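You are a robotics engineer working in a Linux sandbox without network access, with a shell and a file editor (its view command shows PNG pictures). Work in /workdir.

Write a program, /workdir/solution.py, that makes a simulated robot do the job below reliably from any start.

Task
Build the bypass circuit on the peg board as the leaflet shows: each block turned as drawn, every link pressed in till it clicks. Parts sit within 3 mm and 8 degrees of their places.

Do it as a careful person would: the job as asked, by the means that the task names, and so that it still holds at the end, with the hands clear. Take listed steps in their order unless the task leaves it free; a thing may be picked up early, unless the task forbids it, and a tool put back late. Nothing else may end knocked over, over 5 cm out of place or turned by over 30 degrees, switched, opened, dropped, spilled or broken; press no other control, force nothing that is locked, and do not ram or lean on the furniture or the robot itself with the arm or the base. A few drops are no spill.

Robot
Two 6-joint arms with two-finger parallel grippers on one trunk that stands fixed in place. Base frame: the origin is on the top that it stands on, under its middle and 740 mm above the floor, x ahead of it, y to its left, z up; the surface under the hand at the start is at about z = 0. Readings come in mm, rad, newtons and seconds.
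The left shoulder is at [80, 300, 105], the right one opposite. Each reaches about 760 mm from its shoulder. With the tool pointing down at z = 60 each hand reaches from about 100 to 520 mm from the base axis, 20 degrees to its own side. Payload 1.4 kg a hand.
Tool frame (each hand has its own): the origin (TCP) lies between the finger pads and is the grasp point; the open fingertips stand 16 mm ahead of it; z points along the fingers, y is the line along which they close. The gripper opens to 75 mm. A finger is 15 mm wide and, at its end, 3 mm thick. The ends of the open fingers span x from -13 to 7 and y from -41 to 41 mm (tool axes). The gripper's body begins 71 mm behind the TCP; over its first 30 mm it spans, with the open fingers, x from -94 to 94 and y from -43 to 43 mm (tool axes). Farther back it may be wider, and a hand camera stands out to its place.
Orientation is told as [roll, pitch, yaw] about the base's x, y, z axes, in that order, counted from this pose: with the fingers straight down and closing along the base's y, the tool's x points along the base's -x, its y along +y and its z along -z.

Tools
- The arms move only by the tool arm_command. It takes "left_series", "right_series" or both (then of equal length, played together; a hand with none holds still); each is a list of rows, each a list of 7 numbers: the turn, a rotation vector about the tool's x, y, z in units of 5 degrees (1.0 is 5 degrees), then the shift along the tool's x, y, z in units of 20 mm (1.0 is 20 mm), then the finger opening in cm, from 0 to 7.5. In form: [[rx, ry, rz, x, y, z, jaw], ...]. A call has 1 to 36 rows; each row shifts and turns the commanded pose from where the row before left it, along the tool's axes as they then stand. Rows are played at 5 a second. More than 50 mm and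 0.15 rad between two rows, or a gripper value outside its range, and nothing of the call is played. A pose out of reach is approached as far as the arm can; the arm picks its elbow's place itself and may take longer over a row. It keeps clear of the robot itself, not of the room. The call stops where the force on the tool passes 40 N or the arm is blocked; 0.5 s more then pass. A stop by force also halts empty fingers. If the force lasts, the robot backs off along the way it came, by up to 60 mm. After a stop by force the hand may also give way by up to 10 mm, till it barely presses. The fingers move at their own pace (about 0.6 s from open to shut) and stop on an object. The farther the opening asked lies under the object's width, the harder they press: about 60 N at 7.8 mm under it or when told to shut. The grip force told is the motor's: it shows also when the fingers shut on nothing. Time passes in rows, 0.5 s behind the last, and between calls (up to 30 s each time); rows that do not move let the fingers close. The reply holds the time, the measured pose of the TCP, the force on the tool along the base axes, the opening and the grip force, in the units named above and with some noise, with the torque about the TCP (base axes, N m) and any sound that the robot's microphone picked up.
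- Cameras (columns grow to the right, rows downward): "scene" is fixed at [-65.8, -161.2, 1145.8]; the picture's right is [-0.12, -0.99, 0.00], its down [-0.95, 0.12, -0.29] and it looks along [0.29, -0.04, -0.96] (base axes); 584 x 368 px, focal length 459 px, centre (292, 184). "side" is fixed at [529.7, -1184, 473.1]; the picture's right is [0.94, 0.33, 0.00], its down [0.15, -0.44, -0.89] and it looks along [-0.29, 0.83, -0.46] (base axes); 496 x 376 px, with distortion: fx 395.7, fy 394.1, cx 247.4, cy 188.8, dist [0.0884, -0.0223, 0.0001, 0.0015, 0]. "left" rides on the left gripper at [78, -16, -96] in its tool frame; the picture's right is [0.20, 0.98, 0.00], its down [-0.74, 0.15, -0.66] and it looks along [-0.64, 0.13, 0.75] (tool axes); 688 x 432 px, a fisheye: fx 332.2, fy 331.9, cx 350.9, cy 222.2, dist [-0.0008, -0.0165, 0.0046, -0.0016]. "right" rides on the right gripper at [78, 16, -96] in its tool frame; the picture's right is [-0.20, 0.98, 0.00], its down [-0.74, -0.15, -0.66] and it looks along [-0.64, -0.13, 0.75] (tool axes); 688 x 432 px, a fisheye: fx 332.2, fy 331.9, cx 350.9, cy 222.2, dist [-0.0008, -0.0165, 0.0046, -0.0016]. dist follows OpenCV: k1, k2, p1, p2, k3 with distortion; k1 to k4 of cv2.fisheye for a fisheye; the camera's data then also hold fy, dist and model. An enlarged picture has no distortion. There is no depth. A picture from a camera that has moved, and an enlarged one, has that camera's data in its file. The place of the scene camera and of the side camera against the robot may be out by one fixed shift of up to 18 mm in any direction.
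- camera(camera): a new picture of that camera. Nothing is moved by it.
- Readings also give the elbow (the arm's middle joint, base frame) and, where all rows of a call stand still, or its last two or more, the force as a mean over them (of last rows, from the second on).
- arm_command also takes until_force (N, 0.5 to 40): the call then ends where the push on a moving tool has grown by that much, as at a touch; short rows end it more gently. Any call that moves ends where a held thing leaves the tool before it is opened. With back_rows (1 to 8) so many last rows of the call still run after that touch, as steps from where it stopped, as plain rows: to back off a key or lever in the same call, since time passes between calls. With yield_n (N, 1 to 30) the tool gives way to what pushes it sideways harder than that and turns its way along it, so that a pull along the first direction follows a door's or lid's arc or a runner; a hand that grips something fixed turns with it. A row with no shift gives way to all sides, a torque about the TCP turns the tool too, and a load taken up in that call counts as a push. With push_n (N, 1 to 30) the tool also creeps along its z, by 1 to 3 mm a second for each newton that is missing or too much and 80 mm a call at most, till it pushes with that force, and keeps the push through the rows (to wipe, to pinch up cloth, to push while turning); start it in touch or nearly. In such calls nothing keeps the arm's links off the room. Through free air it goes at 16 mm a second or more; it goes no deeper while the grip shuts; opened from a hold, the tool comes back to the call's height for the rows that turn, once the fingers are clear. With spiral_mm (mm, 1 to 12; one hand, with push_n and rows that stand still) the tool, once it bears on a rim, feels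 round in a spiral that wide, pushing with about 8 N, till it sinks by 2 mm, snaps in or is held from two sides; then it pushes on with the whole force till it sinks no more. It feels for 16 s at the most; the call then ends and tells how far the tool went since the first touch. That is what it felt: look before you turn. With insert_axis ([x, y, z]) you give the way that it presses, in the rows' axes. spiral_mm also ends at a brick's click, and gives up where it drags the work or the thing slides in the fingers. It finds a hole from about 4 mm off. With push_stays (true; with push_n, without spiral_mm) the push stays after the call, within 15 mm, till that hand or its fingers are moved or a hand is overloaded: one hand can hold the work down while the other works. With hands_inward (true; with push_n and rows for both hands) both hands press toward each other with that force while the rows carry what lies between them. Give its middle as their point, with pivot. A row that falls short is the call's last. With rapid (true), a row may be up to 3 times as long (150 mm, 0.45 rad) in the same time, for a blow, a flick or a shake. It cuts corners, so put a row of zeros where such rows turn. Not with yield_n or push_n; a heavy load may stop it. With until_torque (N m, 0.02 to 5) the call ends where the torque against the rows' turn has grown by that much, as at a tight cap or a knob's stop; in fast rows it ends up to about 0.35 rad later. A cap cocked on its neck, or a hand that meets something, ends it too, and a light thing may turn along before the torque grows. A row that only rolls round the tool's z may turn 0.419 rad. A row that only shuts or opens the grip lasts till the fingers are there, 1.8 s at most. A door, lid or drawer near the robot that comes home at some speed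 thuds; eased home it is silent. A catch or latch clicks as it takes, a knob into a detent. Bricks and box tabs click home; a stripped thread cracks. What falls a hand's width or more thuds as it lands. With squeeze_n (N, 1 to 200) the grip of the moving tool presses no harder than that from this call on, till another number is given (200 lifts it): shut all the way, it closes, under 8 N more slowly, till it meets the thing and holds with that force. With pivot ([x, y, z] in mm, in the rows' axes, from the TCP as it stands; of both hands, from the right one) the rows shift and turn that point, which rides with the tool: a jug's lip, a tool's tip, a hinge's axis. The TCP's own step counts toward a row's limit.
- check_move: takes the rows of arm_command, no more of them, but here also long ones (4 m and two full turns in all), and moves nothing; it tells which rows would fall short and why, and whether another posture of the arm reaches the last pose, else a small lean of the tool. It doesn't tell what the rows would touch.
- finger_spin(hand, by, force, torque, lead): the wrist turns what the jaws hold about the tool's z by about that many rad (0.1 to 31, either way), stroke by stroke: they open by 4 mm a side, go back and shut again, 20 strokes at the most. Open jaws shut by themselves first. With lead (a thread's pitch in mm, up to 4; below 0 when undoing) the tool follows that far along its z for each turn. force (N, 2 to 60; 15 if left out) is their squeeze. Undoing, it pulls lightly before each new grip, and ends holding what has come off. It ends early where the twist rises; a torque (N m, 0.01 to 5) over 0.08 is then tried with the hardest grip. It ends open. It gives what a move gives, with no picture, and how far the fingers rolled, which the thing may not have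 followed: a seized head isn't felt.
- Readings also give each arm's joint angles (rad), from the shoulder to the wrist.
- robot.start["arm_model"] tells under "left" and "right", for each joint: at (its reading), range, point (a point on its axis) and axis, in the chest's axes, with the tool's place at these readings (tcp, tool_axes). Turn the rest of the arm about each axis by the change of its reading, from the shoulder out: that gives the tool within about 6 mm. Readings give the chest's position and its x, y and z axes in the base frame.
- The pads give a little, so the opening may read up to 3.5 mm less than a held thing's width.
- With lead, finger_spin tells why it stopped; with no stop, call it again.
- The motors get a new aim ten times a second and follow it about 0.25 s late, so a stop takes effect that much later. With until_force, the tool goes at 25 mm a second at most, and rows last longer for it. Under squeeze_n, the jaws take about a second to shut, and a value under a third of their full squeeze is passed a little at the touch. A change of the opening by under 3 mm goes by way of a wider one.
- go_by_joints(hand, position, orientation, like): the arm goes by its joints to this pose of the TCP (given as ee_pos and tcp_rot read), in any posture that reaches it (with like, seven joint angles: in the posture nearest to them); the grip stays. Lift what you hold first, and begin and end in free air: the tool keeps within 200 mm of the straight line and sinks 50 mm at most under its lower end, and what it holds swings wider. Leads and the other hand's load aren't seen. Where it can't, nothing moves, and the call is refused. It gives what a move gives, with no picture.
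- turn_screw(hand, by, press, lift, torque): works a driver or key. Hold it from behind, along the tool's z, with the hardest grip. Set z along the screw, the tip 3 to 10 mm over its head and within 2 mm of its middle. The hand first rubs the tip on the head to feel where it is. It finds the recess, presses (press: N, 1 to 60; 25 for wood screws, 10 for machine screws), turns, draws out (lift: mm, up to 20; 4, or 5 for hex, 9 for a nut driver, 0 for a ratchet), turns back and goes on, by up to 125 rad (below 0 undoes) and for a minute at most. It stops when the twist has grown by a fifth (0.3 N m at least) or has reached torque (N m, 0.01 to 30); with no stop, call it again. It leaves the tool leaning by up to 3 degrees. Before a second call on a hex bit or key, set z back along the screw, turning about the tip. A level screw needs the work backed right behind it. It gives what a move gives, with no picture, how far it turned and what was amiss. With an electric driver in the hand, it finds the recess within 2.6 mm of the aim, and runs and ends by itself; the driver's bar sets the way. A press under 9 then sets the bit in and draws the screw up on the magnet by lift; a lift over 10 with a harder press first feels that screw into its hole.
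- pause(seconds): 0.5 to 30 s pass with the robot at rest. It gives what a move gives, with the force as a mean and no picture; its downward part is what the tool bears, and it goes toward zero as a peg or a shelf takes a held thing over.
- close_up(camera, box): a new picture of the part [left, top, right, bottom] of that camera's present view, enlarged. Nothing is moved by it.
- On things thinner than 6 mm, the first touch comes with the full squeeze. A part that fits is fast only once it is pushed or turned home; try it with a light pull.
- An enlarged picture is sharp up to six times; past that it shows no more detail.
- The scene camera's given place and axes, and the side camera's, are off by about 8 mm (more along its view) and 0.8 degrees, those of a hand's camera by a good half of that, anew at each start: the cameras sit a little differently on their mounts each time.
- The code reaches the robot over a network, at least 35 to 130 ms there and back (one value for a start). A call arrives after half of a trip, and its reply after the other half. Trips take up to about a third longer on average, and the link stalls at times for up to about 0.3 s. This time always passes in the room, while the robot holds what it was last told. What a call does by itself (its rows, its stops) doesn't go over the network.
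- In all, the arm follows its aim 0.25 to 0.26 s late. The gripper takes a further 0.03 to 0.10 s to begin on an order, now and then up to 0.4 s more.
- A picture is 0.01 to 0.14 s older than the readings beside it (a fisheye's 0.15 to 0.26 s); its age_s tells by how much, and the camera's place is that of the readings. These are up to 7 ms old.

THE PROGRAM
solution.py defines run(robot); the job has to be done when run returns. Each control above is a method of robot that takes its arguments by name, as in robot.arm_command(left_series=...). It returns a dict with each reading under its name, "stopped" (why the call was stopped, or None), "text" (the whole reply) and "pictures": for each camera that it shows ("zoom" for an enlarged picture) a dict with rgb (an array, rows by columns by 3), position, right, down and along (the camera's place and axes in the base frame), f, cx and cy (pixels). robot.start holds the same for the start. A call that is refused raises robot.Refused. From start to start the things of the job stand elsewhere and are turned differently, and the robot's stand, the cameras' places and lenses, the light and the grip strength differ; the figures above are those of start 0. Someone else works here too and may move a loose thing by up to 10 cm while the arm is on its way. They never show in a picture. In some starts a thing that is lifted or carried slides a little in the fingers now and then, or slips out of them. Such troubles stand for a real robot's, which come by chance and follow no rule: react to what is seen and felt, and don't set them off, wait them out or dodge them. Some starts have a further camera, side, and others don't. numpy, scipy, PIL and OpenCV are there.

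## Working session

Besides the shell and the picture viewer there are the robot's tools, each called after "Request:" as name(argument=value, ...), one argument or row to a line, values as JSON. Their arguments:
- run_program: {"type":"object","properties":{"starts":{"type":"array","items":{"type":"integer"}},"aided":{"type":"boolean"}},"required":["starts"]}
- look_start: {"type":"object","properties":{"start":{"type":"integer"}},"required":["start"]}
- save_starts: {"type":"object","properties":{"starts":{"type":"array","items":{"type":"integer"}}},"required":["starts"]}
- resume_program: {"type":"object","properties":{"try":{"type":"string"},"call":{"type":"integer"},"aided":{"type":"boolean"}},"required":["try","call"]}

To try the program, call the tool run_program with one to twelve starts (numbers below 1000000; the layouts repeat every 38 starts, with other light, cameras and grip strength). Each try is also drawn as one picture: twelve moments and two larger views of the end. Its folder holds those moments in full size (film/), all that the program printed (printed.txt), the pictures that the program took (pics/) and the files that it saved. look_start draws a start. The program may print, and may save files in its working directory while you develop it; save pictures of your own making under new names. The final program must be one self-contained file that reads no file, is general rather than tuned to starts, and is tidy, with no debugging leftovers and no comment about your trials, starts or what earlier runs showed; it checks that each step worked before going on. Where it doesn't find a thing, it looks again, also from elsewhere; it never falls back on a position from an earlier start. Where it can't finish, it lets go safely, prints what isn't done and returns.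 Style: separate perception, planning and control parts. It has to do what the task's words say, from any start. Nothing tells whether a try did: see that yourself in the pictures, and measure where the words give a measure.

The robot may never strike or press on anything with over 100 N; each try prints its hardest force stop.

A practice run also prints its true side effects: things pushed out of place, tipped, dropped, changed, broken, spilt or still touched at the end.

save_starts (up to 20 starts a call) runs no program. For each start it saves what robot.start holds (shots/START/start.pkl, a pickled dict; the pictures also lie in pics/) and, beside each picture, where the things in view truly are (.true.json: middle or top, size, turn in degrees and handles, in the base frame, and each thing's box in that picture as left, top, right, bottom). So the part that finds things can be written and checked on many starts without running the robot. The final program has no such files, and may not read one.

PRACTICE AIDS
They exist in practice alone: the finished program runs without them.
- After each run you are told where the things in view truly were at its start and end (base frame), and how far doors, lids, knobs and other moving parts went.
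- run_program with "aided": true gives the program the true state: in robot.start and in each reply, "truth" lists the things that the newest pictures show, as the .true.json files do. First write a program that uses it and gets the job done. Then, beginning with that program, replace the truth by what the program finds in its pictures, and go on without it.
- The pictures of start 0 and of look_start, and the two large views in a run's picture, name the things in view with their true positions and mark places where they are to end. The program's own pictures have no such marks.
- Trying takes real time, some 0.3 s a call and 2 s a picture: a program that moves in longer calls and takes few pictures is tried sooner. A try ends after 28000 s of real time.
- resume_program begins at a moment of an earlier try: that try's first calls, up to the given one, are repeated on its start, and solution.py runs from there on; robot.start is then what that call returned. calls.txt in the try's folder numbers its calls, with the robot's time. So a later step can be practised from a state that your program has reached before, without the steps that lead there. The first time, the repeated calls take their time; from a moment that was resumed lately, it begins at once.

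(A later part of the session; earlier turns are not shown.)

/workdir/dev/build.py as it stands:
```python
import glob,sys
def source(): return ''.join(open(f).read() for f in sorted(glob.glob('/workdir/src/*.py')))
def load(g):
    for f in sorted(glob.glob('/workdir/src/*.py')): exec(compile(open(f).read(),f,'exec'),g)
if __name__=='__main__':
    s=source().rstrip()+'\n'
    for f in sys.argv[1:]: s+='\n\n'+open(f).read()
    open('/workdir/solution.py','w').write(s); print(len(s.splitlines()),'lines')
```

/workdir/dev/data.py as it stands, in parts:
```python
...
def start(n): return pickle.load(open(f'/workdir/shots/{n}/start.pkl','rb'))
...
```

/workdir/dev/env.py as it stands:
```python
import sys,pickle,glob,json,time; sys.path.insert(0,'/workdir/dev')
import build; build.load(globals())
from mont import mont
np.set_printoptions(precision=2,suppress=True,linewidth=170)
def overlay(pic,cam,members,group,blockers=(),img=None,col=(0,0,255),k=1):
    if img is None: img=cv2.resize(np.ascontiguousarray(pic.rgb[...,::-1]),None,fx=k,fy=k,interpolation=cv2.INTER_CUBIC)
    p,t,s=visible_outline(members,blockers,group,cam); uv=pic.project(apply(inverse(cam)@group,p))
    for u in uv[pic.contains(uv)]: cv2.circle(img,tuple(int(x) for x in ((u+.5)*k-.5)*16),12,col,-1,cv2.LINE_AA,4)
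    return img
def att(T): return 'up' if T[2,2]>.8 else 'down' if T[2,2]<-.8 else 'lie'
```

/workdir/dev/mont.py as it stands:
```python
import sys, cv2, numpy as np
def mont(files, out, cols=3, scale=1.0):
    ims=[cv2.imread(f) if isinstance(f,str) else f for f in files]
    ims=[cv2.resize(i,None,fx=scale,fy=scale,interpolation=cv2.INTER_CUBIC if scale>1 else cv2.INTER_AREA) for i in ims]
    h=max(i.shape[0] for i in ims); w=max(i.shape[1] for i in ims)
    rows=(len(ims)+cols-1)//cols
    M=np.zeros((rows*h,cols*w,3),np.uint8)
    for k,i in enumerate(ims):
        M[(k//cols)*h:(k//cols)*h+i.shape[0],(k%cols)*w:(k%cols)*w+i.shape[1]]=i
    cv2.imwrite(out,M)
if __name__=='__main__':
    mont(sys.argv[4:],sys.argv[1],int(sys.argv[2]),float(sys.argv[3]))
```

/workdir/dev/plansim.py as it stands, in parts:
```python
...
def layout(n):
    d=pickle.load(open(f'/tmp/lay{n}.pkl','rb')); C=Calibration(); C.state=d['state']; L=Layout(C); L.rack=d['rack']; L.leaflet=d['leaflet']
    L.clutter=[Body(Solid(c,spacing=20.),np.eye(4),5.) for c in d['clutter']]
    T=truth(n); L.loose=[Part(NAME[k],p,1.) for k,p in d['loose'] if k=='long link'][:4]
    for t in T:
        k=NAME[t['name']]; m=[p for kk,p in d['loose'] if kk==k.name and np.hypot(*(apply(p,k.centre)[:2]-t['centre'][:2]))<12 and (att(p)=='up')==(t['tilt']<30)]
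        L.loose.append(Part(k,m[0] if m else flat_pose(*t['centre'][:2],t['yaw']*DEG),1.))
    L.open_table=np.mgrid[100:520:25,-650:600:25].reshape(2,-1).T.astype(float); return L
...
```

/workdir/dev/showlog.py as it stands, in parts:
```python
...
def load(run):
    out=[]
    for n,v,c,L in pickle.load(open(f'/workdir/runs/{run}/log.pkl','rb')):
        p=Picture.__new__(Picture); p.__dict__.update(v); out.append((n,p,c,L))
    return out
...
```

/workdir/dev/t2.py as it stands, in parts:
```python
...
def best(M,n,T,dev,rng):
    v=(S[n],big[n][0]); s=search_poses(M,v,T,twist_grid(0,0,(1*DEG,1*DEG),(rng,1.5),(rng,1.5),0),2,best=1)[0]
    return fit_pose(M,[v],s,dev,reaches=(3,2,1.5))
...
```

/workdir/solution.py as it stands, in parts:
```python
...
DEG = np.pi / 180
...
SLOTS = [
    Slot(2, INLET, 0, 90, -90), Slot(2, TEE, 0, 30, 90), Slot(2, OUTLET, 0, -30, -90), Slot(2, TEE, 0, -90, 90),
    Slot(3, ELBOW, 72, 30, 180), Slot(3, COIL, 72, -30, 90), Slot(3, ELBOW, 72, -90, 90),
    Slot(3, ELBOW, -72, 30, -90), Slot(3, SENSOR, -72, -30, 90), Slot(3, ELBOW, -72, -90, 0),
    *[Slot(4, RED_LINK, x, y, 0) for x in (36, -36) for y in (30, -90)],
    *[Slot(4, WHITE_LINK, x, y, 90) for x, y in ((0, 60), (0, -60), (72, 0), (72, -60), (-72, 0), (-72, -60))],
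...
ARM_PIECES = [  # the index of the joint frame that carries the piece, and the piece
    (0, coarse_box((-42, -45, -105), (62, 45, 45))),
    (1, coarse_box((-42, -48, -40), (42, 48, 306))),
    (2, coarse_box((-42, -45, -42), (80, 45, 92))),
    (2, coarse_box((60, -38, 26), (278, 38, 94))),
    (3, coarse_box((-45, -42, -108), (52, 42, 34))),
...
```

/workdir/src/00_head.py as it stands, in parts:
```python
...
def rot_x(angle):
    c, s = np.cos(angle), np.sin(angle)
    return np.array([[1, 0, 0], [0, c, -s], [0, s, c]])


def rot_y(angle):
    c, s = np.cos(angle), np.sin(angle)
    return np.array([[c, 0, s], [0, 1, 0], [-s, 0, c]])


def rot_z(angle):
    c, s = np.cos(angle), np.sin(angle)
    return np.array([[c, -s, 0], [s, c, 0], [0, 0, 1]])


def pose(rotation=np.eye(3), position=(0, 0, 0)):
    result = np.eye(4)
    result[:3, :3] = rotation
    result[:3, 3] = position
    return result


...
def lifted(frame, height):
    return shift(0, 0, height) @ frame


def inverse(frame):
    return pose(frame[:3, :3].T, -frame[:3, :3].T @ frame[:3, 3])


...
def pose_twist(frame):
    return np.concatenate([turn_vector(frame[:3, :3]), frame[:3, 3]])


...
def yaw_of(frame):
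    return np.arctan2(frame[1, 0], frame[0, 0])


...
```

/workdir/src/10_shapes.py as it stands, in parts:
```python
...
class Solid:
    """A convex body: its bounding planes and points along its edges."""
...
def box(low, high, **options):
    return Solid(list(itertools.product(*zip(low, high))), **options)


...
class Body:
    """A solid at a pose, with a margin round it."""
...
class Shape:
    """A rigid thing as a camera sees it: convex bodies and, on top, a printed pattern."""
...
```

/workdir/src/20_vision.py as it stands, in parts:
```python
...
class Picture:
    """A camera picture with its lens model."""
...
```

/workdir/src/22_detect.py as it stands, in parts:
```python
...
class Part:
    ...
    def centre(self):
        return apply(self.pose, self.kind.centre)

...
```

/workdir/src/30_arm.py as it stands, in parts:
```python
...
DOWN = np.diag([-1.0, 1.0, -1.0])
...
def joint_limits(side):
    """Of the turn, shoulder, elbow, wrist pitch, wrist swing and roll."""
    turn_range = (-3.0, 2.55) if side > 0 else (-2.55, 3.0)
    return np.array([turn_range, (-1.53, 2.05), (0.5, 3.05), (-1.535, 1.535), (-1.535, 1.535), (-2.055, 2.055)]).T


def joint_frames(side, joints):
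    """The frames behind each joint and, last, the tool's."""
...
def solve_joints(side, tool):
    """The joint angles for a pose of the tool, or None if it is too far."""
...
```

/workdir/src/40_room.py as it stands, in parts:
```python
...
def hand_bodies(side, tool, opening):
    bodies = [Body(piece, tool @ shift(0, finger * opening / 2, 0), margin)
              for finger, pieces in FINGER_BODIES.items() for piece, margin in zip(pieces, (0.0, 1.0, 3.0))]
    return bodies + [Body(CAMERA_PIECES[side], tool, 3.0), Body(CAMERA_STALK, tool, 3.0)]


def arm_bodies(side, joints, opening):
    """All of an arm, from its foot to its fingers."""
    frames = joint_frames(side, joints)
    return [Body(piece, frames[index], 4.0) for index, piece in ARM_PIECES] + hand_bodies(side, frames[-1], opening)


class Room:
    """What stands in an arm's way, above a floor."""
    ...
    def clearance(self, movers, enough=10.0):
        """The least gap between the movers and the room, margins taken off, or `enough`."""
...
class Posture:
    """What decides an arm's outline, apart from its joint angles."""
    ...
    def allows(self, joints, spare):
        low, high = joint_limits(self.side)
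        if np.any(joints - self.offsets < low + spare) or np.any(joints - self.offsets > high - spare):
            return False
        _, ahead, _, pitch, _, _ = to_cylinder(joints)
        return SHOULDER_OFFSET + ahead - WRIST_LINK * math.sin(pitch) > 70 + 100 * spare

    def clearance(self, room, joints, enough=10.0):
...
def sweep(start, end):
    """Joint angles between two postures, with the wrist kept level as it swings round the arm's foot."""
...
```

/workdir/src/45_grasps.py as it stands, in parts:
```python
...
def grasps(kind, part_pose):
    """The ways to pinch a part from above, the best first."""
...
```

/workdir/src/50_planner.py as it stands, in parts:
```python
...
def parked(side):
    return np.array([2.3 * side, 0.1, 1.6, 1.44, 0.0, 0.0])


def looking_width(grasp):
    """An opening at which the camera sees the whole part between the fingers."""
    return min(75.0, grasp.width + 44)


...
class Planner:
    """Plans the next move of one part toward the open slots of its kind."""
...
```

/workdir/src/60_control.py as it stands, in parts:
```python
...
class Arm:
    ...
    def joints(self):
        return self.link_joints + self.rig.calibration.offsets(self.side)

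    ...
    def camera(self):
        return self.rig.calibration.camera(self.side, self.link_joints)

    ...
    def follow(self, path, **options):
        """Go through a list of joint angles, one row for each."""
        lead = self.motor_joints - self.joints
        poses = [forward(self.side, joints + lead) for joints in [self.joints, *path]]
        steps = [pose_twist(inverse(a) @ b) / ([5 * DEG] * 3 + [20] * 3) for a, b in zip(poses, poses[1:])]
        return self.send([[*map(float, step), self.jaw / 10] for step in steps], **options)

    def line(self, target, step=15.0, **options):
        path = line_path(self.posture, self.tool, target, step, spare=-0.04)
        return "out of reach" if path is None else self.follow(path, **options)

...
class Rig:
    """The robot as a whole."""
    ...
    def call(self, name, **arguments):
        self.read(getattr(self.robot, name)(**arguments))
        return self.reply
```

```bash
cd /workdir/dev && export OMP_NUM_THREADS=1 && cat > why.py <<'EOF'
from plansim import *
import collections
def why(n,xy,verbose=False):
    L=layout(n); J={s:parked(s) for s in (1,-1)}; p=min(L.loose,key=lambda p:np.hypot(*(p.centre[:2]-xy)))
    L.loose=[p]+[q for q in L.loose if q is not p and q.kind.is_link and not p.kind.is_link]
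    P=Planner(L,p,SLOTS,J,CARES[1]); print(n,p.kind.name,p.centre,round(yaw_of(p.pose)/DEG))
    for side in (1,-1):
        cnt=collections.Counter(); best=[]
        for g in grasps(p.kind,p.pose):
            tool=p.pose@g.pose; po=P.postures[side]; r=[]
            for T,op in ((tool,g.width+8),(lifted(tool,HOVER),looking_width(g))):
                q=solve_joints(side,T)
                if q is None: r.append('far'); continue
                lo,hi=joint_limits(side); m=np.minimum(q-lo,hi-q)
                if m.min()<.06: r.append(f'j{m.argmin()}'); continue
                if not po.allows(q,.06): r.append('near'); continue
                b=arm_bodies(side,q,op); c1=P.rooms[side].clearance(b[2:],5); c2=Room(b[:2]).clearance(b[4:],5)
                r.append('room' if c1<-.5 else 'self' if c2<-.5 else 'ok'); best.append((round(min(c1,c2),1),round(c1,1),round(c2,1),round(g.cost,1),T is tool))
            cnt[tuple(r)]+=1
        print('  ',side,dict(cnt),[tuple(map(float,b)) for b in sorted(best)[::-1][:4]])
for n,x,y in [(0,167,-288),(2,143,-357),(13,149,-328),(15,170,-291),(17,145,278),(19,145,297),(19,166,-324),(0,568,-676),(4,561,-686),(8,626,-58),(10,610,-271),(11,617,-572)]: why(n,np.array([x,y]))
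EOF
python3 why.py
```

```text
0 tee block [ 167. -288.    9.] -168
   1 {('far', 'far'): 124, ('j5', 'j5'): 11, ('j2', 'far'): 2, ('j5', 'far'): 1, ('room', 'room'): 6} [(-5.6, -5.6, 5.0, 7.5, 1.0), (-5.6, -5.6, 5.0, 5.5, 1.0), (-7.5, -7.5, 5.0, 6.0, 1.0), (-7.5, -7.5, 5.0, 4.0, 1.0)]
   -1 {('self', 'self'): 76, ('j5', 'j5'): 50, ('j3', 'j3'): 6, ('near', 'near'): 8, ('j1', 'near'): 4} [(-5.2, 5.0, -5.2, 3.2, 1.0), (-6.2, 5.0, -6.2, 5.2, 0.0), (-6.6, 5.0, -6.6, 3.2, 0.0), (-7.2, 5.0, -7.2, 3.2, 1.0)]
2 short link [ 143.  -357.    12.5] 30
   1 {('far', 'far'): 144} []
   -1 {('self', 'self'): 75, ('j5', 'j5'): 44, ('near', 'j3'): 10, ('near', 'near'): 14, ('self', 'j3'): 1} [(-9.2, 5.0, -9.2, 4.0, 0.0), (-10.2, 5.0, -10.2, 2.0, 0.0), (-10.6, 5.0, -10.6, 5.2, 0.0), (-10.6, 5.0, -10.6, 3.2, 0.0)]
13 short link [ 149.17 -327.76   12.29] 68
   1 {('far', 'far'): 136, ('j5', 'j5'): 4, ('j5', 'far'): 2, ('j2', 'far'): 2} []
   -1 {('self', 'self'): 74, ('j5', 'j5'): 52, ('j3', 'j3'): 6, ('near', 'near'): 6, ('j1', 'near'): 6} [(-16.3, 5.0, -16.3, 5.2, 1.0), (-16.6, 5.0, -16.6, 3.2, 1.0), (-18.1, 5.0, -18.1, 5.2, 0.0), (-18.6, 5.0, -18.6, 3.2, 0.0)]
15 long link [ 170.35 -291.2    12.12] 69
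   1 {('far', 'far'): 128, ('j5', 'far'): 4, ('j5', 'j5'): 6, ('room', 'ok'): 4, ('room', 'room'): 2} [(5.0, 5.0, 5.0, 7.5, 0.0), (3.7, 3.7, 5.0, 5.5, 0.0), (-0.4, -0.4, 5.0, 6.0, 0.0), (-0.4, -0.4, 5.0, 4.0, 0.0)]
   -1 {('self', 'self'): 74, ('j5', 'j5'): 46, ('near', 'near'): 18, ('near', 'j3'): 6} [(-5.8, 5.0, -5.8, 5.2, 0.0), (-6.2, 5.0, -6.2, 4.0, 0.0), (-6.2, 5.0, -6.2, 3.2, 0.0), (-6.2, 5.0, -6.2, 2.5, 0.0)]
17 elbow block [145.31 277.71   7.93] 104
   1 {('self', 'self'): 60, ('j5', 'j5'): 48, ('near', 'near'): 20, ('near', 'j3'): 14, ('j3', 'j3'): 2} [(-17.5, 5.0, -17.5, 4.0, 0.0), (-17.9, 5.0, -17.9, 2.0, 0.0), (-19.2, 5.0, -19.2, 5.2, 0.0), (-19.2, 5.0, -19.2, 3.2, 0.0)]
   -1 {('far', 'far'): 121, ('j5', 'j5'): 12, ('room', 'far'): 1, ('j2', 'far'): 2, ('room', 'j2'): 2, ('room', 'room'): 6} [(-9.6, -9.6, 5.0, 5.5, 0.0), (-9.7, -9.7, 5.0, 7.5, 0.0), (-14.9, -14.9, 5.0, 7.5, 1.0), (-14.9, -14.9, 5.0, 5.5, 1.0)]
19 tee block [145.07 297.11   9.17] -71
   1 {('j5', 'j5'): 44, ('self', 'self'): 73, ('near', 'j3'): 10, ('near', 'near'): 9, ('j3', 'j3'): 7, ('self', 'j3'): 1} [(-16.6, 5.0, -16.6, 2.0, 1.0), (-19.9, 5.0, -19.9, 4.0, 1.0), (-21.0, 5.0, -21.0, 5.2, 1.0), (-21.0, 5.0, -21.0, 3.7, 1.0)]
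   -1 {('far', 'far'): 129, ('j5', 'far'): 3, ('j5', 'j5'): 6, ('room', 'room'): 6} [(-17.6, -17.6, 5.0, 7.5, 0.0), (-17.6, -17.6, 5.0, 5.5, 0.0), (-20.4, -20.4, 5.0, 6.0, 0.0), (-22.2, -22.2, 5.0, 7.5, 1.0)]
19 short link [ 165.64 -324.23   12.32] -1
   1 {('far', 'far'): 132, ('j5', 'j5'): 6, ('room', 'j2'): 3, ('room', 'far'): 3} [(-10.0, -10.0, 5.0, 7.5, 1.0), (-10.0, -10.0, 5.0, 5.5, 1.0), (-11.3, -11.3, 5.0, 7.5, 1.0), (-11.3, -11.3, 5.0, 5.5, 1.0)]
   -1 {('self', 'self'): 78, ('j5', 'j5'): 48, ('j3', 'j3'): 5, ('near', 'near'): 12, ('near', 'j3'): 1} [(-4.3, 5.0, -4.3, 5.2, 1.0), (-4.3, 5.0, -4.3, 3.2, 1.0), (-6.8, 5.0, -6.8, 3.7, 1.0), (-6.9, 5.0, -6.9, 1.7, 1.0)]
0 long link [ 567.89 -676.48   12.12] 81
   1 {('far', 'far'): 144} []
   -1 {('far', 'far'): 138, ('j5', 'j5'): 6} []
4 short link [ 560.96 -685.77   12.54] -2
   1 {('far', 'far'): 144} []
   -1 {('far', 'far'): 139, ('j5', 'far'): 3, ('j5', 'j5'): 2} []
8 elbow block [625.63 -57.51   8.39] 142
   1 {('far', 'far'): 141, ('j5', 'far'): 3} []
   -1 {('far', 'far'): 132, ('j5', 'j5'): 6, ('room', 'j2'): 2, ('room', 'far'): 1, ('room', 'room'): 2, ('j2', 'far'): 1} [(-33.4, -33.4, 5.0, 6.0, 1.0), (-34.9, -34.9, 5.0, 5.5, 1.0), (-35.9, -35.9, 5.0, 4.0, 1.0), (-37.4, -37.4, 5.0, 5.5, 1.0)]
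10 short link [ 609.94 -270.6    12.61] 104
   1 {('far', 'far'): 144} []
   -1 {('far', 'far'): 117, ('j5', 'far'): 3, ('j5', 'j5'): 12, ('room', 'room'): 12} [(-9.1, -9.1, 5.0, 7.5, 0.0), (-9.7, -9.7, 5.0, 5.5, 0.0), (-10.6, -10.6, 5.0, 7.5, 1.0), (-10.6, -10.6, 5.0, 6.0, 0.0)]
11 short link [ 617.43 -571.54   12.4 ] 7
   1 {('far', 'far'): 144} []
   -1 {('far', 'far'): 132, ('j5', 'j5'): 6, ('ok', 'far'): 1, ('j2', 'far'): 3, ('ok', 'j2'): 2} [(5.0, 5.0, 5.0, 7.5, 1.0), (5.0, 5.0, 5.0, 5.5, 1.0), (5.0, 5.0, 5.0, 4.0, 1.0)]
```

```bash
cd /workdir/dev && export OMP_NUM_THREADS=1 && ls ../runs | tr '\n' ' ' && ls ../runs/014_start3 ../runs/014_start3/film | head -40 && python3 - <<'EOF'
from data import *
for n in range(20):
    s=start(n); print(n,list(s['pictures']),[ (k,np.round(s['pictures'][k]['position'])) for k in s['pictures'] if k=='side'], s['left_ee_pos'], s['right_ee_pos'], s['chest position'])
EOF
```

```text
002_start7 003_start0 004_start0 005_start0 005_start3 005_start8 006_start1 006_start10 006_start11 006_start12 006_start13 006_start14 006_start2 006_start4 006_start5 006_start6 006_start7 006_start9 007_start15 007_start16 007_start17 007_start18 007_start19 008_start0 008_start7 009_start0 010_start7 011_start7 012_start7 013_start3 014_start3 ../runs/014_start3:
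calls.txt
film
film.png
log.pkl
out.txt
pics
printed.txt
solution.py

../runs/014_start3/film:
00_0s.png
01_13s.png
02_35s.png
03_46s.png
04_57s.png
05_77s.png
06_92s.png
07_117s.png
08_132s.png
09_149s.png
10_180s.png
11_194s.png
0 ['scene', 'right', 'left', 'side'] [('side', array([  530., -1184.,   473.]))] [399.4, 297.1, 130.6] [157.0, -536.9, 131.1] [0.1, 0.1, 105.1]
1 ['scene', 'right', 'left', 'side'] [('side', array([-479., 1142.,  622.]))] [399.8, 296.6, 112.1] [399.2, -296.9, 130.9] [-0.1, 0.1, 105.1]
2 ['scene', 'right', 'left', 'side'] [('side', array([-407., -876.,  554.]))] [399.4, 296.6, 131.0] [399.6, -296.8, 130.6] [-0.1, -0.1, 105.0]
3 ['scene', 'right', 'left', 'side'] [('side', array([-277., -603.,  338.]))] [399.5, 296.9, 130.3] [399.3, -296.6, 130.9] [-0.1, 0.0, 105.1]
4 ['scene', 'right', 'left', 'side'] [('side', array([ -192., -1125.,   596.]))] [399.6, 296.0, 130.1] [399.3, -296.9, 130.8] [-0.0, 0.1, 105.0]
5 ['scene', 'right', 'left', 'side'] [('side', array([-435., 1443.,  472.]))] [399.8, 295.9, 110.8] [400.0, -296.6, 130.7] [0.1, -0.1, 105.1]
6 ['scene', 'right', 'left', 'side'] [('side', array([ -482., -1187.,   674.]))] [399.1, 296.5, 130.2] [399.8, -296.8, 130.7] [-0.1, -0.0, 104.9]
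7 ['scene', 'right', 'left', 'side'] [('side', array([-631., -962.,  566.]))] [399.8, 296.5, 130.8] [400.0, -296.9, 130.4] [-0.0, -0.1, 105.0]
8 ['scene', 'right', 'left', 'side'] [('side', array([   23., -1079.,   441.]))] [399.4, 296.4, 129.8] [399.4, -297.0, 130.7] [-0.1, -0.1, 105.0]
9 ['scene', 'right', 'left', 'side'] [('side', array([  -76., -1060.,   500.]))] [399.3, 296.3, 113.1] [399.9, -296.6, 130.3] [0.1, 0.1, 105.1]
10 ['scene', 'right', 'left', 'side'] [('side', array([-531.,  946.,  634.]))] [399.7, 296.3, 120.1] [397.0, -296.7, 131.8] [-0.0, -0.1, 104.9]
11 ['scene', 'right', 'left', 'side'] [('side', array([  -91., -1073.,   366.]))] [398.9, 297.0, 133.9] [157.1, -536.6, 130.2] [-0.0, -0.2, 105.0]
12 ['scene', 'right', 'left', 'side'] [('side', array([-735., 1310.,  479.]))] [399.8, 297.0, 130.2] [400.3, -296.9, 130.6] [-0.0, 0.0, 105.0]
13 ['scene', 'right', 'left', 'side'] [('side', array([  -56., -1013.,   542.]))] [399.7, 296.7, 129.8] [399.3, -297.1, 130.4] [-0.1, 0.0, 105.0]
14 ['scene', 'right', 'left', 'side'] [('side', array([ -130., -1007.,   533.]))] [399.5, 296.4, 130.6] [399.9, -297.2, 130.3] [-0.2, -0.1, 105.0]
15 ['scene', 'right', 'left', 'side'] [('side', array([-199., 1203.,  556.]))] [399.7, 296.9, 132.3] [399.5, -297.0, 130.5] [-0.2, -0.0, 104.9]
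16 ['scene', 'right', 'left', 'side'] [('side', array([ -612., -1081.,   653.]))] [399.6, 296.3, 130.2] [399.4, -296.8, 130.3] [0.1, -0.0, 105.1]
17 ['scene', 'right', 'left', 'side'] [('side', array([-776., 1304.,  703.]))] [399.7, 296.4, 122.7] [399.4, -296.6, 130.6] [-0.1, 0.1, 104.9]
18 ['scene', 'right', 'left', 'side'] [('side', array([  -40., -1134.,   412.]))] [399.3, 296.5, 130.5] [399.5, -296.7, 130.6] [0.0, 0.2, 105.0]
19 ['scene', 'right', 'left', 'side'] [('side', array([ 433., -905.,  539.]))] [399.3, 296.6, 130.3] [399.4, -297.3, 130.7] [0.1, 0.1, 105.0]
```

```bash
cd /workdir/dev && export OMP_NUM_THREADS=1 && sed -i 's/, step, spare=-0.04)/, step)/' ../src/60_control.py && cat > exp3.py <<'EOF'
import pickle
np.set_printoptions(precision=1,suppress=True,linewidth=170)
OUT=open('out.txt','w')
def P(*a): print(*a,file=OUT,flush=True)
def goq(A,q): return A.follow(sweep(A.joints,np.array(q,float)))
def run(robot):
    rig=Rig(robot); L,R=rig.arms
    goq(L,[0,-.35,2.0,1.45,0,0]); goq(R,[R.joints[0],-.35,2.0,1.45,0,0]); goq(R,[-.3,-.35,2.0,1.45,0,0])
    out=[]
    po=Posture(1,np.zeros(6),50)
    for r in (70,85,100,115):
        for z in (20,55):
            for yaw in (0,30,60,90):
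                for lean in (0,26):
                    T=pose(rot_z(yaw*DEG)@DOWN@rot_y(lean*DEG),(60+r,300,z)); q=solve_joints(1,T)
                    mid=pose(T[:3,:3],(260,300,z+10))
                    rows=[[*map(float,pose_twist(inverse(a)@b)/([5*DEG]*3+[20]*3)),5.0] for a,b in ((L.tool,mid),(mid,T))]
                    t=robot.check_move(left_series=rows)['text']
                    b=arm_bodies(1,q,50); P(r,z,yaw,lean,q,round(Room(b[:1]).clearance(b[4:],25)),round(Room(b[1:2]).clearance(b[4:],25)),'|',t[:260].replace('\n',' '))
    pics=[]
    for A,q in ((L,[1.2,-.35,2.0,1.45,0,0]),):
        goq(A,q)
    for T in (pose(rot_z(1.57)@DOWN@rot_y(-40*DEG),(150,20,120)),pose(rot_z(2.0)@DOWN@rot_y(-40*DEG),(260,60,120))):
        q=solve_joints(-1,T); P(q); P(goq(R,q)); rig.call('pause',seconds=.5); pics.append((R.camera,L.joints,robot.camera(camera='right')['pictures']['right']))
    goq(L,[0,-.35,2.0,1.45,0,0]); P(goq(L,solve_joints(1,pose(DOWN,(220,300,60))))); rig.call('pause',seconds=.5); pics.append((R.camera,L.joints,robot.camera(camera='right')['pictures']['right']))
    pickle.dump(pics,open('pics.pkl','wb'))
EOF
python3 build.py exp3.py
```

```text
1493 lines
```

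Request:
run_program(
  starts=[0],
)

```text
start 0: the program ran to its end; ended at 30 s after 78 calls; force stops 0; side effects: none; picture: runs/015_start0/film.png
truly, at the start (base frame, mm): inlet block middle [158.0, -191.0, 9.0], turned 112.0 degrees; outlet block middle [419.0, -124.0, 9.0], turned 172.0 degrees; tee block middle [184.0, -113.0, 9.0], turned -72.0 degrees; tee block middle [167.0, -288.0, 9.0], turned -168.0 degrees; coil block middle [421.0, 80.0, 9.0], turned 106.0 degrees; sensor block middle [333.0, 46.0, 9.0], turned -89.0 degrees; elbow block middle [19.0, -159.0, 9.0], turned -114.0 degrees; elbow block middle [339.0, -138.0, 9.0], turned 48.0 degrees; elbow block middle [253.0, -152.0, 9.0], turned -90.0 degrees; elbow block middle [497.0, 17.0, 9.0], turned -180.0 degrees; short link middle [307.0, -786.0, 9.0], turned 144.0 degrees; short link middle [490.0, -545.0, 9.0], turned -136.0 degrees; short link middle [226.0, -477.0, 9.0], turned 64.0 degrees; short link middle [57.0, -625.0, 9.0], turned -7.0 degrees; short link middle [568.0, -589.0, 9.0], turned 80.0 degrees; short link middle [427.0, -765.0, 9.0], turned -130.0 degrees
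truly, at the end (base frame, mm): inlet block middle [158.0, -191.0, 9.0], turned 112.0 degrees; outlet block middle [419.0, -124.0, 9.0], turned 172.0 degrees; tee block middle [184.0, -113.0, 9.0], turned -72.0 degrees; tee block middle [167.0, -288.0, 9.0], turned -168.0 degrees; coil block middle [421.0, 80.0, 9.0], turned 106.0 degrees; sensor block middle [333.0, 46.0, 9.0], turned -89.0 degrees; elbow block middle [19.0, -159.0, 9.0], turned -114.0 degrees; elbow block middle [339.0, -138.0, 9.0], turned 48.0 degrees; elbow block middle [253.0, -152.0, 9.0], turned -90.0 degrees; elbow block middle [497.0, 17.0, 9.0], turned -180.0 degrees; short link middle [307.0, -786.0, 9.0], turned 144.0 degrees; short link middle [490.0, -545.0, 9.0], turned -136.0 degrees; short link middle [226.0, -477.0, 9.0], turned 64.0 degrees; short link middle [57.0, -625.0, 9.0], turned -7.0 degrees; short link middle [568.0, -589.0, 9.0], turned 80.0 degrees; short link middle [427.0, -765.0, 9.0], turned -130.0 degrees
```

```bash
cd /workdir/dev && export OMP_NUM_THREADS=1 && head -3 ../runs/015_start0/out.txt; cut -c1-200 ../runs/015_start0/out.txt | awk -F'|' '{split($1,a,"]"); split($1,b,"["); print b[1] a[2] "|" substr($2,1,90)}' | head -70; python3 - <<'EOF'
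from env import *
ims=[]
for cam,q,d in pickle.load(open('/workdir/runs/015_start0/pics.pkl','rb')):
    p=Picture(d); im=None
    for b in arm_bodies(1,q,75): im=overlay(p,cam,[(Shape([Solid(b.solid.corners,spacing=5.)]),np.eye(4))],b.pose,img=im,k=2)
    ims.append(im[:700,250:1150])
cv2.imwrite('/tmp/o.png',np.hstack(ims[1:]))
EOF
```

```text
70 20 0 0 [ 0.  -0.6  2.7  1.1 -0.   0. ] -50 -48 | left hand would fall short: row 2 (row 2: the arm would meet the robot's body; short by 94.0 mm and 0.0 rad; no clear posture reaches the last pose from here)
70 20 0 26 [ 0.  -0.   2.5  1.1 -0.   0. ] -26 -48 | left hand would fall short: row 2 (row 2: the arm would meet the robot's body; short by 42.0 mm and 0.0 rad; no clear posture reaches the last pose from here; it does with the tool turned by [0.0, 0.524, 0.0] rad about the base axes)
70 20 30 0 [ 0.2 -0.6  2.7  1.1 -0.   0.3] -39 -47 | left hand would fall short: row 2 (row 2: the arm would meet the robot's body; short by 35.0 mm and 0.0 rad; no clear posture reaches the last pose from here; it does with the tool turned by [0.07, 0.244, 0.0] rad about the base axes)
70 20 0 0  -50 -48 | left hand would fall short: row 2 (row 2: the arm would meet the robot's body; short by 9
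70 20 0 26  -26 -48 | left hand would fall short: row 2 (row 2: the arm would meet the robot's body; short by 4
70 20 30 0  -39 -47 | left hand would fall short: row 2 (row 2: the arm would meet the robot's body; short by 3
70 20 30 26  -23 -34 | left hand would fall short: row 2 (row 2: the arm would meet the robot's body; short by 8
70 20 60 0  -40 -38 | left hand would fall short: row 2 (row 2: the arm would meet the robot's body; short by 4
70 20 60 26  -27 -28 | left hand would fall short: row 2 (row 2: the arm would meet the robot's body; short by 9
70 20 90 0  -45 -37 | left hand would fall short: row 2 (row 2: the arm would meet the robot's body; short by 6
70 20 90 26  -43 -30 | left hand would fall short: row 2 (row 2: the arm would meet the robot's body; short by 5
70 55 0 0  -18 -48 | left hand would fall short: row 2 (row 2: the arm would meet the robot's body; short by 7
70 55 0 26  -8 -41 | left hand would fall short: row 2 (row 2: the arm would meet the robot's body; short by 2
70 55 30 0  -24 -40 | left hand would fall short: row 2 (row 2: the arm would meet the robot's body; short by 1
70 55 30 26  -17 -26 | every row is in reach
70 55 60 0  -40 -39 | left hand would fall short: row 2 (row 2: the arm would meet the robot's body; short by 4
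70 55 60 26  -30 -26 | left hand would fall short: row 2 (row 2: the arm would meet the robot's body; short by 2
70 55 90 0  -43 -44 | left hand would fall short: row 2 (row 2: the arm would meet the robot's body; short by 6
70 55 90 26  -43 -43 | left hand would fall short: row 2 (row 2: the arm would meet the robot's body; short by 5
85 20 0 0  -50 -47 | left hand would fall short: row 2 (row 2: the arm would meet the robot's body; short by 7
85 20 0 26  -22 -35 | left hand would fall short: row 2 (row 2: the arm would meet the robot's body; short by 2
85 20 30 0  -39 -39 | left hand would fall short: row 2 (row 2: the arm would meet the robot's body; short by 2
85 20 30 26  -17 -22 | every row is in reach
85 20 60 0  -27 -26 | left hand would fall short: row 2 (row 2: the arm would meet the robot's body; short by 3
85 20 60 26  -18 -20 | every row is in reach
85 20 90 0  -37 -29 | left hand would fall short: row 2 (row 2: the arm would meet the robot's body; short by 4
85 20 90 26  -33 -27 | left hand would fall short: row 2 (row 2: the arm would meet the robot's body; short by 3
85 55 0 0  -18 -49 | left hand would fall short: row 2 (row 2: the arm would meet the robot's body; short by 6
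85 55 0 26  2 -30 | left hand would fall short: row 2 (row 2: the arm would meet the robot's body; short by 1
85 55 30 0  -13 -35 | every row is in reach
85 55 30 26  -3 -18 | every row is in reach
85 55 60 0  -27 -29 | left hand would fall short: row 2 (row 2: the arm would meet the robot's body; short by 3
85 55 60 26  -19 -16 | left hand would fall short: row 2 (row 2: the arm would meet the robot's body; short by 1
85 55 90 0  -37 -35 | left hand would fall short: row 2 (row 2: the arm would meet the robot's body; short by 4
85 55 90 26  -33 -34 | left hand would fall short: row 2 (row 2: the arm would meet the robot's body; short by 3
100 20 0 0  -50 -47 | left hand would fall short: row 2 (row 2: the arm would meet the robot's body; short by 6
100 20 0 26  -18 -21 | left hand would fall short: row 2 (row 2: the arm would meet the robot's body; short by 1
100 20 30 0  -34 -37 | left hand would fall short: row 2 (row 2: the arm would meet the robot's body; short by 9
100 20 30 26  -12 -15 | every row is in reach
100 20 60 0  -13 -17 | left hand would fall short: row 2 (row 2: the arm would meet the robot's body; short by 1
100 20 60 26  -13 -12 | every row is in reach
100 20 90 0  -27 -24 | left hand would fall short: row 2 (row 2: the arm would meet the robot's body; short by 3
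100 20 90 26  -22 -19 | left hand would fall short: row 2 (row 2: the arm would meet the robot's body; short by 2
100 55 0 0  -18 -47 | left hand would fall short: row 2 (row 2: the arm would meet the robot's body; short by 4
100 55 0 26  6 -19 | every row is in reach
100 55 30 0  -12 -29 | every row is in reach
100 55 30 26  4 -14 | every row is in reach
100 55 60 0  -13 -19 | left hand would fall short: row 2 (row 2: the arm would meet the robot's body; short by 1
100 55 60 26  -5 -10 | every row is in reach
100 55 90 0  -27 -28 | left hand would fall short: row 2 (row 2: the arm would meet the robot's body; short by 3
100 55 90 26  -22 -25 | left hand would fall short: row 2 (row 2: the arm would meet the robot's body; short by 2
115 20 0 0  -50 -48 | left hand would fall short: row 2 (row 2: the arm would meet the robot's body; short by 4
115 20 0 26  -3 -8 | every row is in reach
115 20 30 0  -29 -31 | every row is in reach
115 20 30 26  -5 -9 | every row is in reach
115 20 60 0  -3 -8 | every row is in reach
115 20 60 26  -2 -4 | every row is in reach
115 20 90 0  -11 -14 | left hand would fall short: row 2 (row 2: the arm would meet the robot's body; short by 1
115 20 90 26  -11 -13 | left hand would fall short: row 2 (row 2: the arm would meet the robot's body; short by 7
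115 55 0 0  -18 -36 | left hand would fall short: row 2 (row 2: the arm would meet the robot's body; short by 3
115 55 0 26  11 -8 | every row is in reach
115 55 30 0  -10 -19 | every row is in reach
115 55 30 26  9 -7 | every row is in reach
115 55 60 0  -4 -4 | every row is in reach
115 55 60 26  9 -1 | every row is in reach
115 55 90 0  -11 -17 | left hand would fall short: row 2 (row 2: the arm would meet the robot's body; short by 1
115 55 90 26  -11 -13 | left hand would fall short: row 2 (row 2: the arm would meet the robot's body; short by 1
|
None|
|
None|
None|
```

View /tmp/o.png

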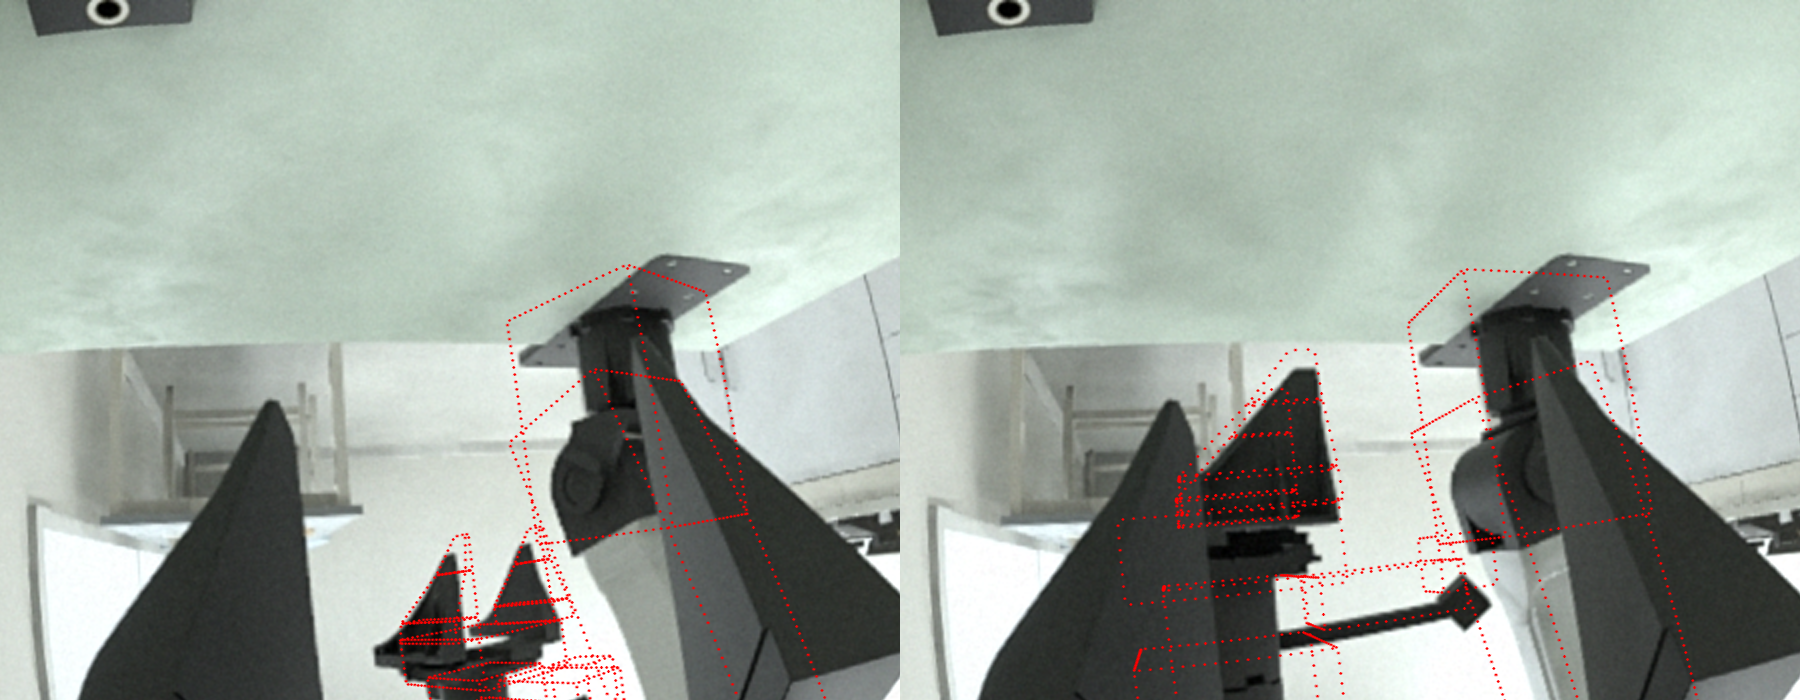

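```bash
cd /workdir/dev && export OMP_NUM_THREADS=1 && cat > exp3.py <<'EOF'
import pickle
def goq(A,q): return A.follow(sweep(A.joints,np.array(q,float)))
def run(robot):
    rig=Rig(robot); L,R=rig.arms
    goq(L,[0,-.35,2.0,1.45,0,0]); out=[]; rg=np.random.default_rng(1); lo,hi=joint_limits(1)
    while len(out)<500:
        r=rg.uniform(65,150); z=rg.uniform(15,90)
        T=pose(rot_z(rg.uniform(-125,125)*DEG)@DOWN@rot_y(rg.uniform(-45,30)*DEG)@rot_x(rg.uniform(-20,20)*DEG),(60+r,300,z)); q=solve_joints(1,T)
        if q is None or np.any(q<lo+.03) or np.any(q>hi-.03): continue
        b=arm_bodies(1,q,50); c=Room(b[:2]).clearance(b[4:],25)
        if not -38<c<6: continue
        mid=pose(T[:3,:3],(260,300,z+10))
        rows=[[*map(float,pose_twist(inverse(a)@b)/([5*DEG]*3+[20]*3)),5.0] for a,b in ((L.tool,mid),(mid,T))]
        out.append((q,T,robot.check_move(left_series=rows)['text']))
    pickle.dump(out,open('chk.pkl','wb'))
EOF
python3 build.py exp3.py
```

```text
1482 lines
```

Request:
run_program(
  starts=[0],
)

```text
start 0: the program ran to its end; ended at 33 s after 501 calls; force stops 0; side effects: none; picture: runs/016_start0/film.png
truly, at the start (base frame, mm): inlet block middle [158.0, -191.0, 9.0], turned 112.0 degrees; outlet block middle [419.0, -124.0, 9.0], turned 172.0 degrees; tee block middle [184.0, -113.0, 9.0], turned -72.0 degrees; tee block middle [167.0, -288.0, 9.0], turned -168.0 degrees; coil block middle [421.0, 80.0, 9.0], turned 106.0 degrees; sensor block middle [333.0, 46.0, 9.0], turned -89.0 degrees; elbow block middle [19.0, -159.0, 9.0], turned -114.0 degrees; elbow block middle [339.0, -138.0, 9.0], turned 48.0 degrees; elbow block middle [253.0, -152.0, 9.0], turned -90.0 degrees; elbow block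 middle [497.0, 17.0, 9.0], turned -180.0 degrees; short link middle [307.0, -786.0, 9.0], turned 144.0 degrees; short link middle [490.0, -545.0, 9.0], turned -136.0 degrees; short link middle [226.0, -477.0, 9.0], turned 64.0 degrees; short link middle [57.0, -625.0, 9.0], turned -7.0 degrees; short link middle [568.0, -589.0, 9.0], turned 80.0 degrees; short link middle [427.0, -765.0, 9.0], turned -130.0 degrees
truly, at the end (base frame, mm): inlet block middle [158.0, -191.0, 9.0], turned 112.0 degrees; outlet block middle [419.0, -124.0, 9.0], turned 172.0 degrees; tee block middle [184.0, -113.0, 9.0], turned -72.0 degrees; tee block middle [167.0, -288.0, 9.0], turned -168.0 degrees; coil block middle [421.0, 80.0, 9.0], turned 106.0 degrees; sensor block middle [333.0, 46.0, 9.0], turned -89.0 degrees; elbow block middle [19.0, -159.0, 9.0], turned -114.0 degrees; elbow block middle [339.0, -138.0, 9.0], turned 48.0 degrees; elbow block middle [253.0, -152.0, 9.0], turned -90.0 degrees; elbow block middle [497.0, 17.0, 9.0], turned -180.0 degrees; short link middle [307.0, -786.0, 9.0], turned 144.0 degrees; short link middle [490.0, -545.0, 9.0], turned -136.0 degrees; short link middle [226.0, -477.0, 9.0], turned 64.0 degrees; short link middle [57.0, -625.0, 9.0], turned -7.0 degrees; short link middle [568.0, -589.0, 9.0], turned 80.0 degrees; short link middle [427.0, -765.0, 9.0], turned -130.0 degrees
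```

```bash
cd /workdir/dev && export OMP_NUM_THREADS=1 && cat > selfm.py <<'EOF'
from env import *
import re
from scipy.optimize import differential_evolution, minimize
D=pickle.load(open('/workdir/runs/016_start0/chk.pkl','rb'))
D=[d for d in D if 'row 1' not in d[2]]
ok=np.array(['every row' in t for q,T,t in D]); print(len(D),ok.mean(),collections.Counter(re.sub(r'[-\d.]+','#',t)[:90] for q,T,t in D))
def drum(r,a,b,ax,sp=10.):
    p=[np.roll([r*np.cos(t),r*np.sin(t),z],ax+1) for t in (np.arange(12)+.5)*np.pi/6 for z in (a,b)]; return Solid(p,spacing=sp)
F=[]
for q,T,t in D:
    fr=joint_frames(1,q); tool=fr[-1]
    own=[Body(drum(36,-105,-35,2),fr[0]),Body(drum(33,-35,35,1),fr[1]),Body(drum(30,0,264,2),fr[1])]
    hand={'cam':[Body(box((68,-26,-106),(88,-6,-86),spacing=5.),tool)],'fing':[replace(b,margin=0.) for b in hand_bodies(1,tool,50)[:6]],'body':[Body(ARM_PIECES[6][1],tool)],'mot':[Body(drum(32,-70,30,2),fr[5])],'wr':[Body(ARM_PIECES[4][1],fr[3])]}
    F.append([[Room([o]).clearance(h,60) for h in hand.values()] for o in own])
F=np.array(F); print(list(hand))
for i in range(3): print('min among ok',F[ok,i].min(0),np.sort(F[ok,i],0)[3])
lim=F[ok].min(0); m=(F-lim).reshape(len(F),-1).min(1); print('bad ones not explained',np.sort(m[~ok])[::-1][:25].round(), (m[~ok]>0).mean())
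pickle.dump((F,ok),open('/tmp/F.pkl','wb'))
for k in np.flatnonzero(~ok&(m>6))[:12]: print(D[k][0],D[k][1][:3,3],F[k].min(0),re.findall(r'short by [\d.]+',D[k][2]))
EOF
python3 selfm.py
```

```text
497 0.3440643863179074 Counter({"left hand would fall short: row # (row #: the arm would meet the robot's body; short by # ": 326, 'every row is in reach': 171})
['cam', 'fing', 'body', 'mot', 'wr']
min among ok [23.25 18.49 24.05 49.98 52.85] [28.45 25.7  28.75 60.   60.  ]
min among ok [-1.78  6.57  2.87 30.11 17.1 ] [ 4.68 10.6   9.44 40.14 28.64]
min among ok [ 6.69 17.84 18.32 29.29 20.74] [ 8.55 20.58 19.1  38.81 33.86]
bad ones not explained [7. 7. 7. 7. 7. 7. 7. 7. 7. 7. 7. 7. 7. 7. 7. 7. 7. 6. 6. 6. 6. 6. 6. 6. 6.] 0.24846625766871167
[-0.82 -0.29  2.55  1.09  0.48 -0.47] [188.6  300.    48.21] [20.4  18.   15.65 55.06 48.81] ['short by 6.0']
[-0.39 -0.37  2.59  1.03  0.05 -0.97] [176.98 300.    17.54] [35.43 20.22 22.07 56.62 44.69] ['short by 9.0']
[ 0.07 -0.18  2.36  1.03 -0.12 -0.21] [209.9  300.    37.48] [16.94 60.   60.   60.   60.  ] ['short by 7.0']
[ 0.17 -0.8   2.47  1.19  0.1   1.2 ] [195.3  300.    86.48] [60.   21.83 21.77 60.   60.  ] ['short by 6.0']
[-0.2  -0.48  2.61  1.09 -0.1  -1.82] [192.35 300.    16.61] [60.   18.8  17.71 42.18 37.87] ['short by 16.0']
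[ 0.07 -0.26  2.48  1.26  0.22  1.64] [164.81 300.    27.22] [60.   20.05 26.82 48.85 60.  ] ['short by 6.0']
[-0.03 -0.33  2.29  1.48 -0.24 -1.49] [169.74 300.    83.89] [60.   26.07 35.05 60.   60.  ] ['short by 4.0']
[ 0.01 -0.35  2.55  1.13  0.25  1.55] [175.17 300.    15.35] [60.   22.04 33.67 48.31 43.78] ['short by 7.0']
[ 0.09 -0.08  2.39  0.98 -0.14 -0.26] [203.12 300.    16.55] [13.05 60.   60.   60.   60.  ] ['short by 8.0']
[-0.56 -0.53  2.67  0.98  0.21 -1.41] [205.39 300.    23.95] [60.   18.91 25.04 39.74 31.77] ['short by 4.0']
[ 0.86 -0.46  2.63  1.08 -0.49  1.11] [209.32 300.    53.61] [60.   16.12 21.47 38.56 35.32] ['short by 3.0']
[-0.08 -0.31  2.34  1.08  0.03 -0.17] [208.95 300.    59.5 ] [16.32 60.   60.   60.   60.  ] ['short by 6.0']
```

```bash
cd /workdir/dev && export OMP_NUM_THREADS=1 && python3 - <<'EOF'
from env import *
F,ok=pickle.load(open('/tmp/F.pkl','rb')); res=[]
for a,b,c,k in itertools.product(range(16,36,2),range(0,24,2),range(14,30,1),range(-12,6,2)):
    G=F-np.array([a,b,c])[:,None]; G[:,:,0]-=k; p=G.reshape(len(F),-1).min(1)>0
    res.append((3*(p&~ok).sum()+(~p&ok).sum(),int((p&~ok).sum()),int((~p&ok).sum()),a,b,c,k))
print([tuple(map(int,r)) for r in sorted(res)[:6]], [tuple(map(int,r)) for r in sorted(res) if r[6]==0][:4])
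EOF
```

```text
[(69, 3, 60, 32, 12, 27, -8), (69, 4, 57, 16, 12, 27, -8), (69, 4, 57, 18, 12, 27, -8), (69, 4, 57, 20, 12, 27, -8), (69, 4, 57, 22, 12, 27, -8), (70, 4, 58, 24, 12, 27, -8)] [(96, 3, 87, 32, 12, 27, 0), (96, 4, 84, 16, 12, 27, 0), (96, 4, 84, 18, 12, 27, 0), (96, 4, 84, 20, 12, 27, 0)]
```

```bash
cd /workdir/dev && export OMP_NUM_THREADS=1 && cat > selfm2.py <<'EOF'
from env import *
import re
from scipy.optimize import minimize
D=[d for d in pickle.load(open('/workdir/runs/016_start0/chk.pkl','rb')) if 'row 1' not in d[2]]
ok=np.array(['every row' in t for q,T,t in D]); FR=np.array([joint_frames(1,q) for q,T,t in D]); TU=np.array([inverse(f[1])@f[6] for f in FR]); TC=np.array([inverse(f[0])@f[6] for f in FR])
def seg(P,a,b): return np.sqrt(P[...,0]**2+P[...,1]**2+(P[...,2]-np.clip(P[...,2],a,b))**2)
def gap(x):
    S=x[3:].reshape(-1,4); C=np.vstack([S[:,:3],S[1:,:3]*[1,-1,1]]); R=np.r_[S[:,3],S[1:,3]]
    U=np.einsum('nij,kj->nki',TU[:,:3,:3],C)+TU[:,None,:3,3]; V=np.einsum('nij,kj->nki',TC[:,:3,:3],C)+TC[:,None,:3,3]
    return np.hstack([seg(U,x[0],264)-R,seg(V,-105,x[1])-R-x[2]])
def loss(x,t):
    g=gap(x); m=-t*np.log(np.exp(-np.clip(g,-60,200)/t).sum(1)); return np.logaddexp(0,-np.where(ok,1,-1)*m/t).mean()
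rg=np.random.default_rng(0); best=[]
for k in range(4):
    x=np.r_[0,-30,0,78,-16,-96,55, -10,25,-30,60, -10,30,-80,60, -70,25,-70,60, -44,0,-130,65]+rg.normal(0,5,23)
    for t in (3,1.5,.8): x=minimize(loss,x,args=(t,),method='L-BFGS-B',options=dict(maxiter=150)).x
    p=gap(x).min(1)>0; print((p&~ok).sum(),(~p&ok).sum(),x[:3].round(),x[3:].reshape(-1,4).round().tolist(),np.bincount(gap(x).argmin(1)))
EOF
python3 selfm2.py
```

```text
14 15 [  -8. -140.   51.] [[85.0, -22.0, -128.0, 61.0], [-14.0, 33.0, -56.0, 78.0], [-13.0, 19.0, -79.0, 52.0], [-60.0, 65.0, -79.0, 53.0], [-39.0, -1.0, -123.0, 62.0]] [122 205   0  12   0 141   0  15   0   0   2]
7 6 [  0. -25. -43.] [[83.0, -22.0, -120.0, 60.0], [-11.0, 21.0, 7.0, 76.0], [7.0, 63.0, -69.0, 50.0], [-40.0, 7.0, -68.0, 106.0], [-38.0, 3.0, -129.0, 62.0]] [128  20  93 102   0  14  76  64]
7 6 [  0. -11. -28.] [[83.0, -22.0, -120.0, 60.0], [-11.0, 20.0, 8.0, 77.0], [7.0, 63.0, -69.0, 50.0], [-40.0, 7.0, -68.0, 106.0], [-47.0, 7.0, -123.0, 66.0]] [128  20  93 102   0  14  76  64]
16 17 [-6.  2.  8.] [[84.0, -22.0, -120.0, 59.0], [-13.0, 35.0, -57.0, 78.0], [-16.0, 30.0, -74.0, 49.0], [-60.0, 69.0, -81.0, 51.0], [-52.0, 6.0, -131.0, 68.0]] [119 201   0  11   0 140   0  14   0   4   6   0   0   0   1   0   1]
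```

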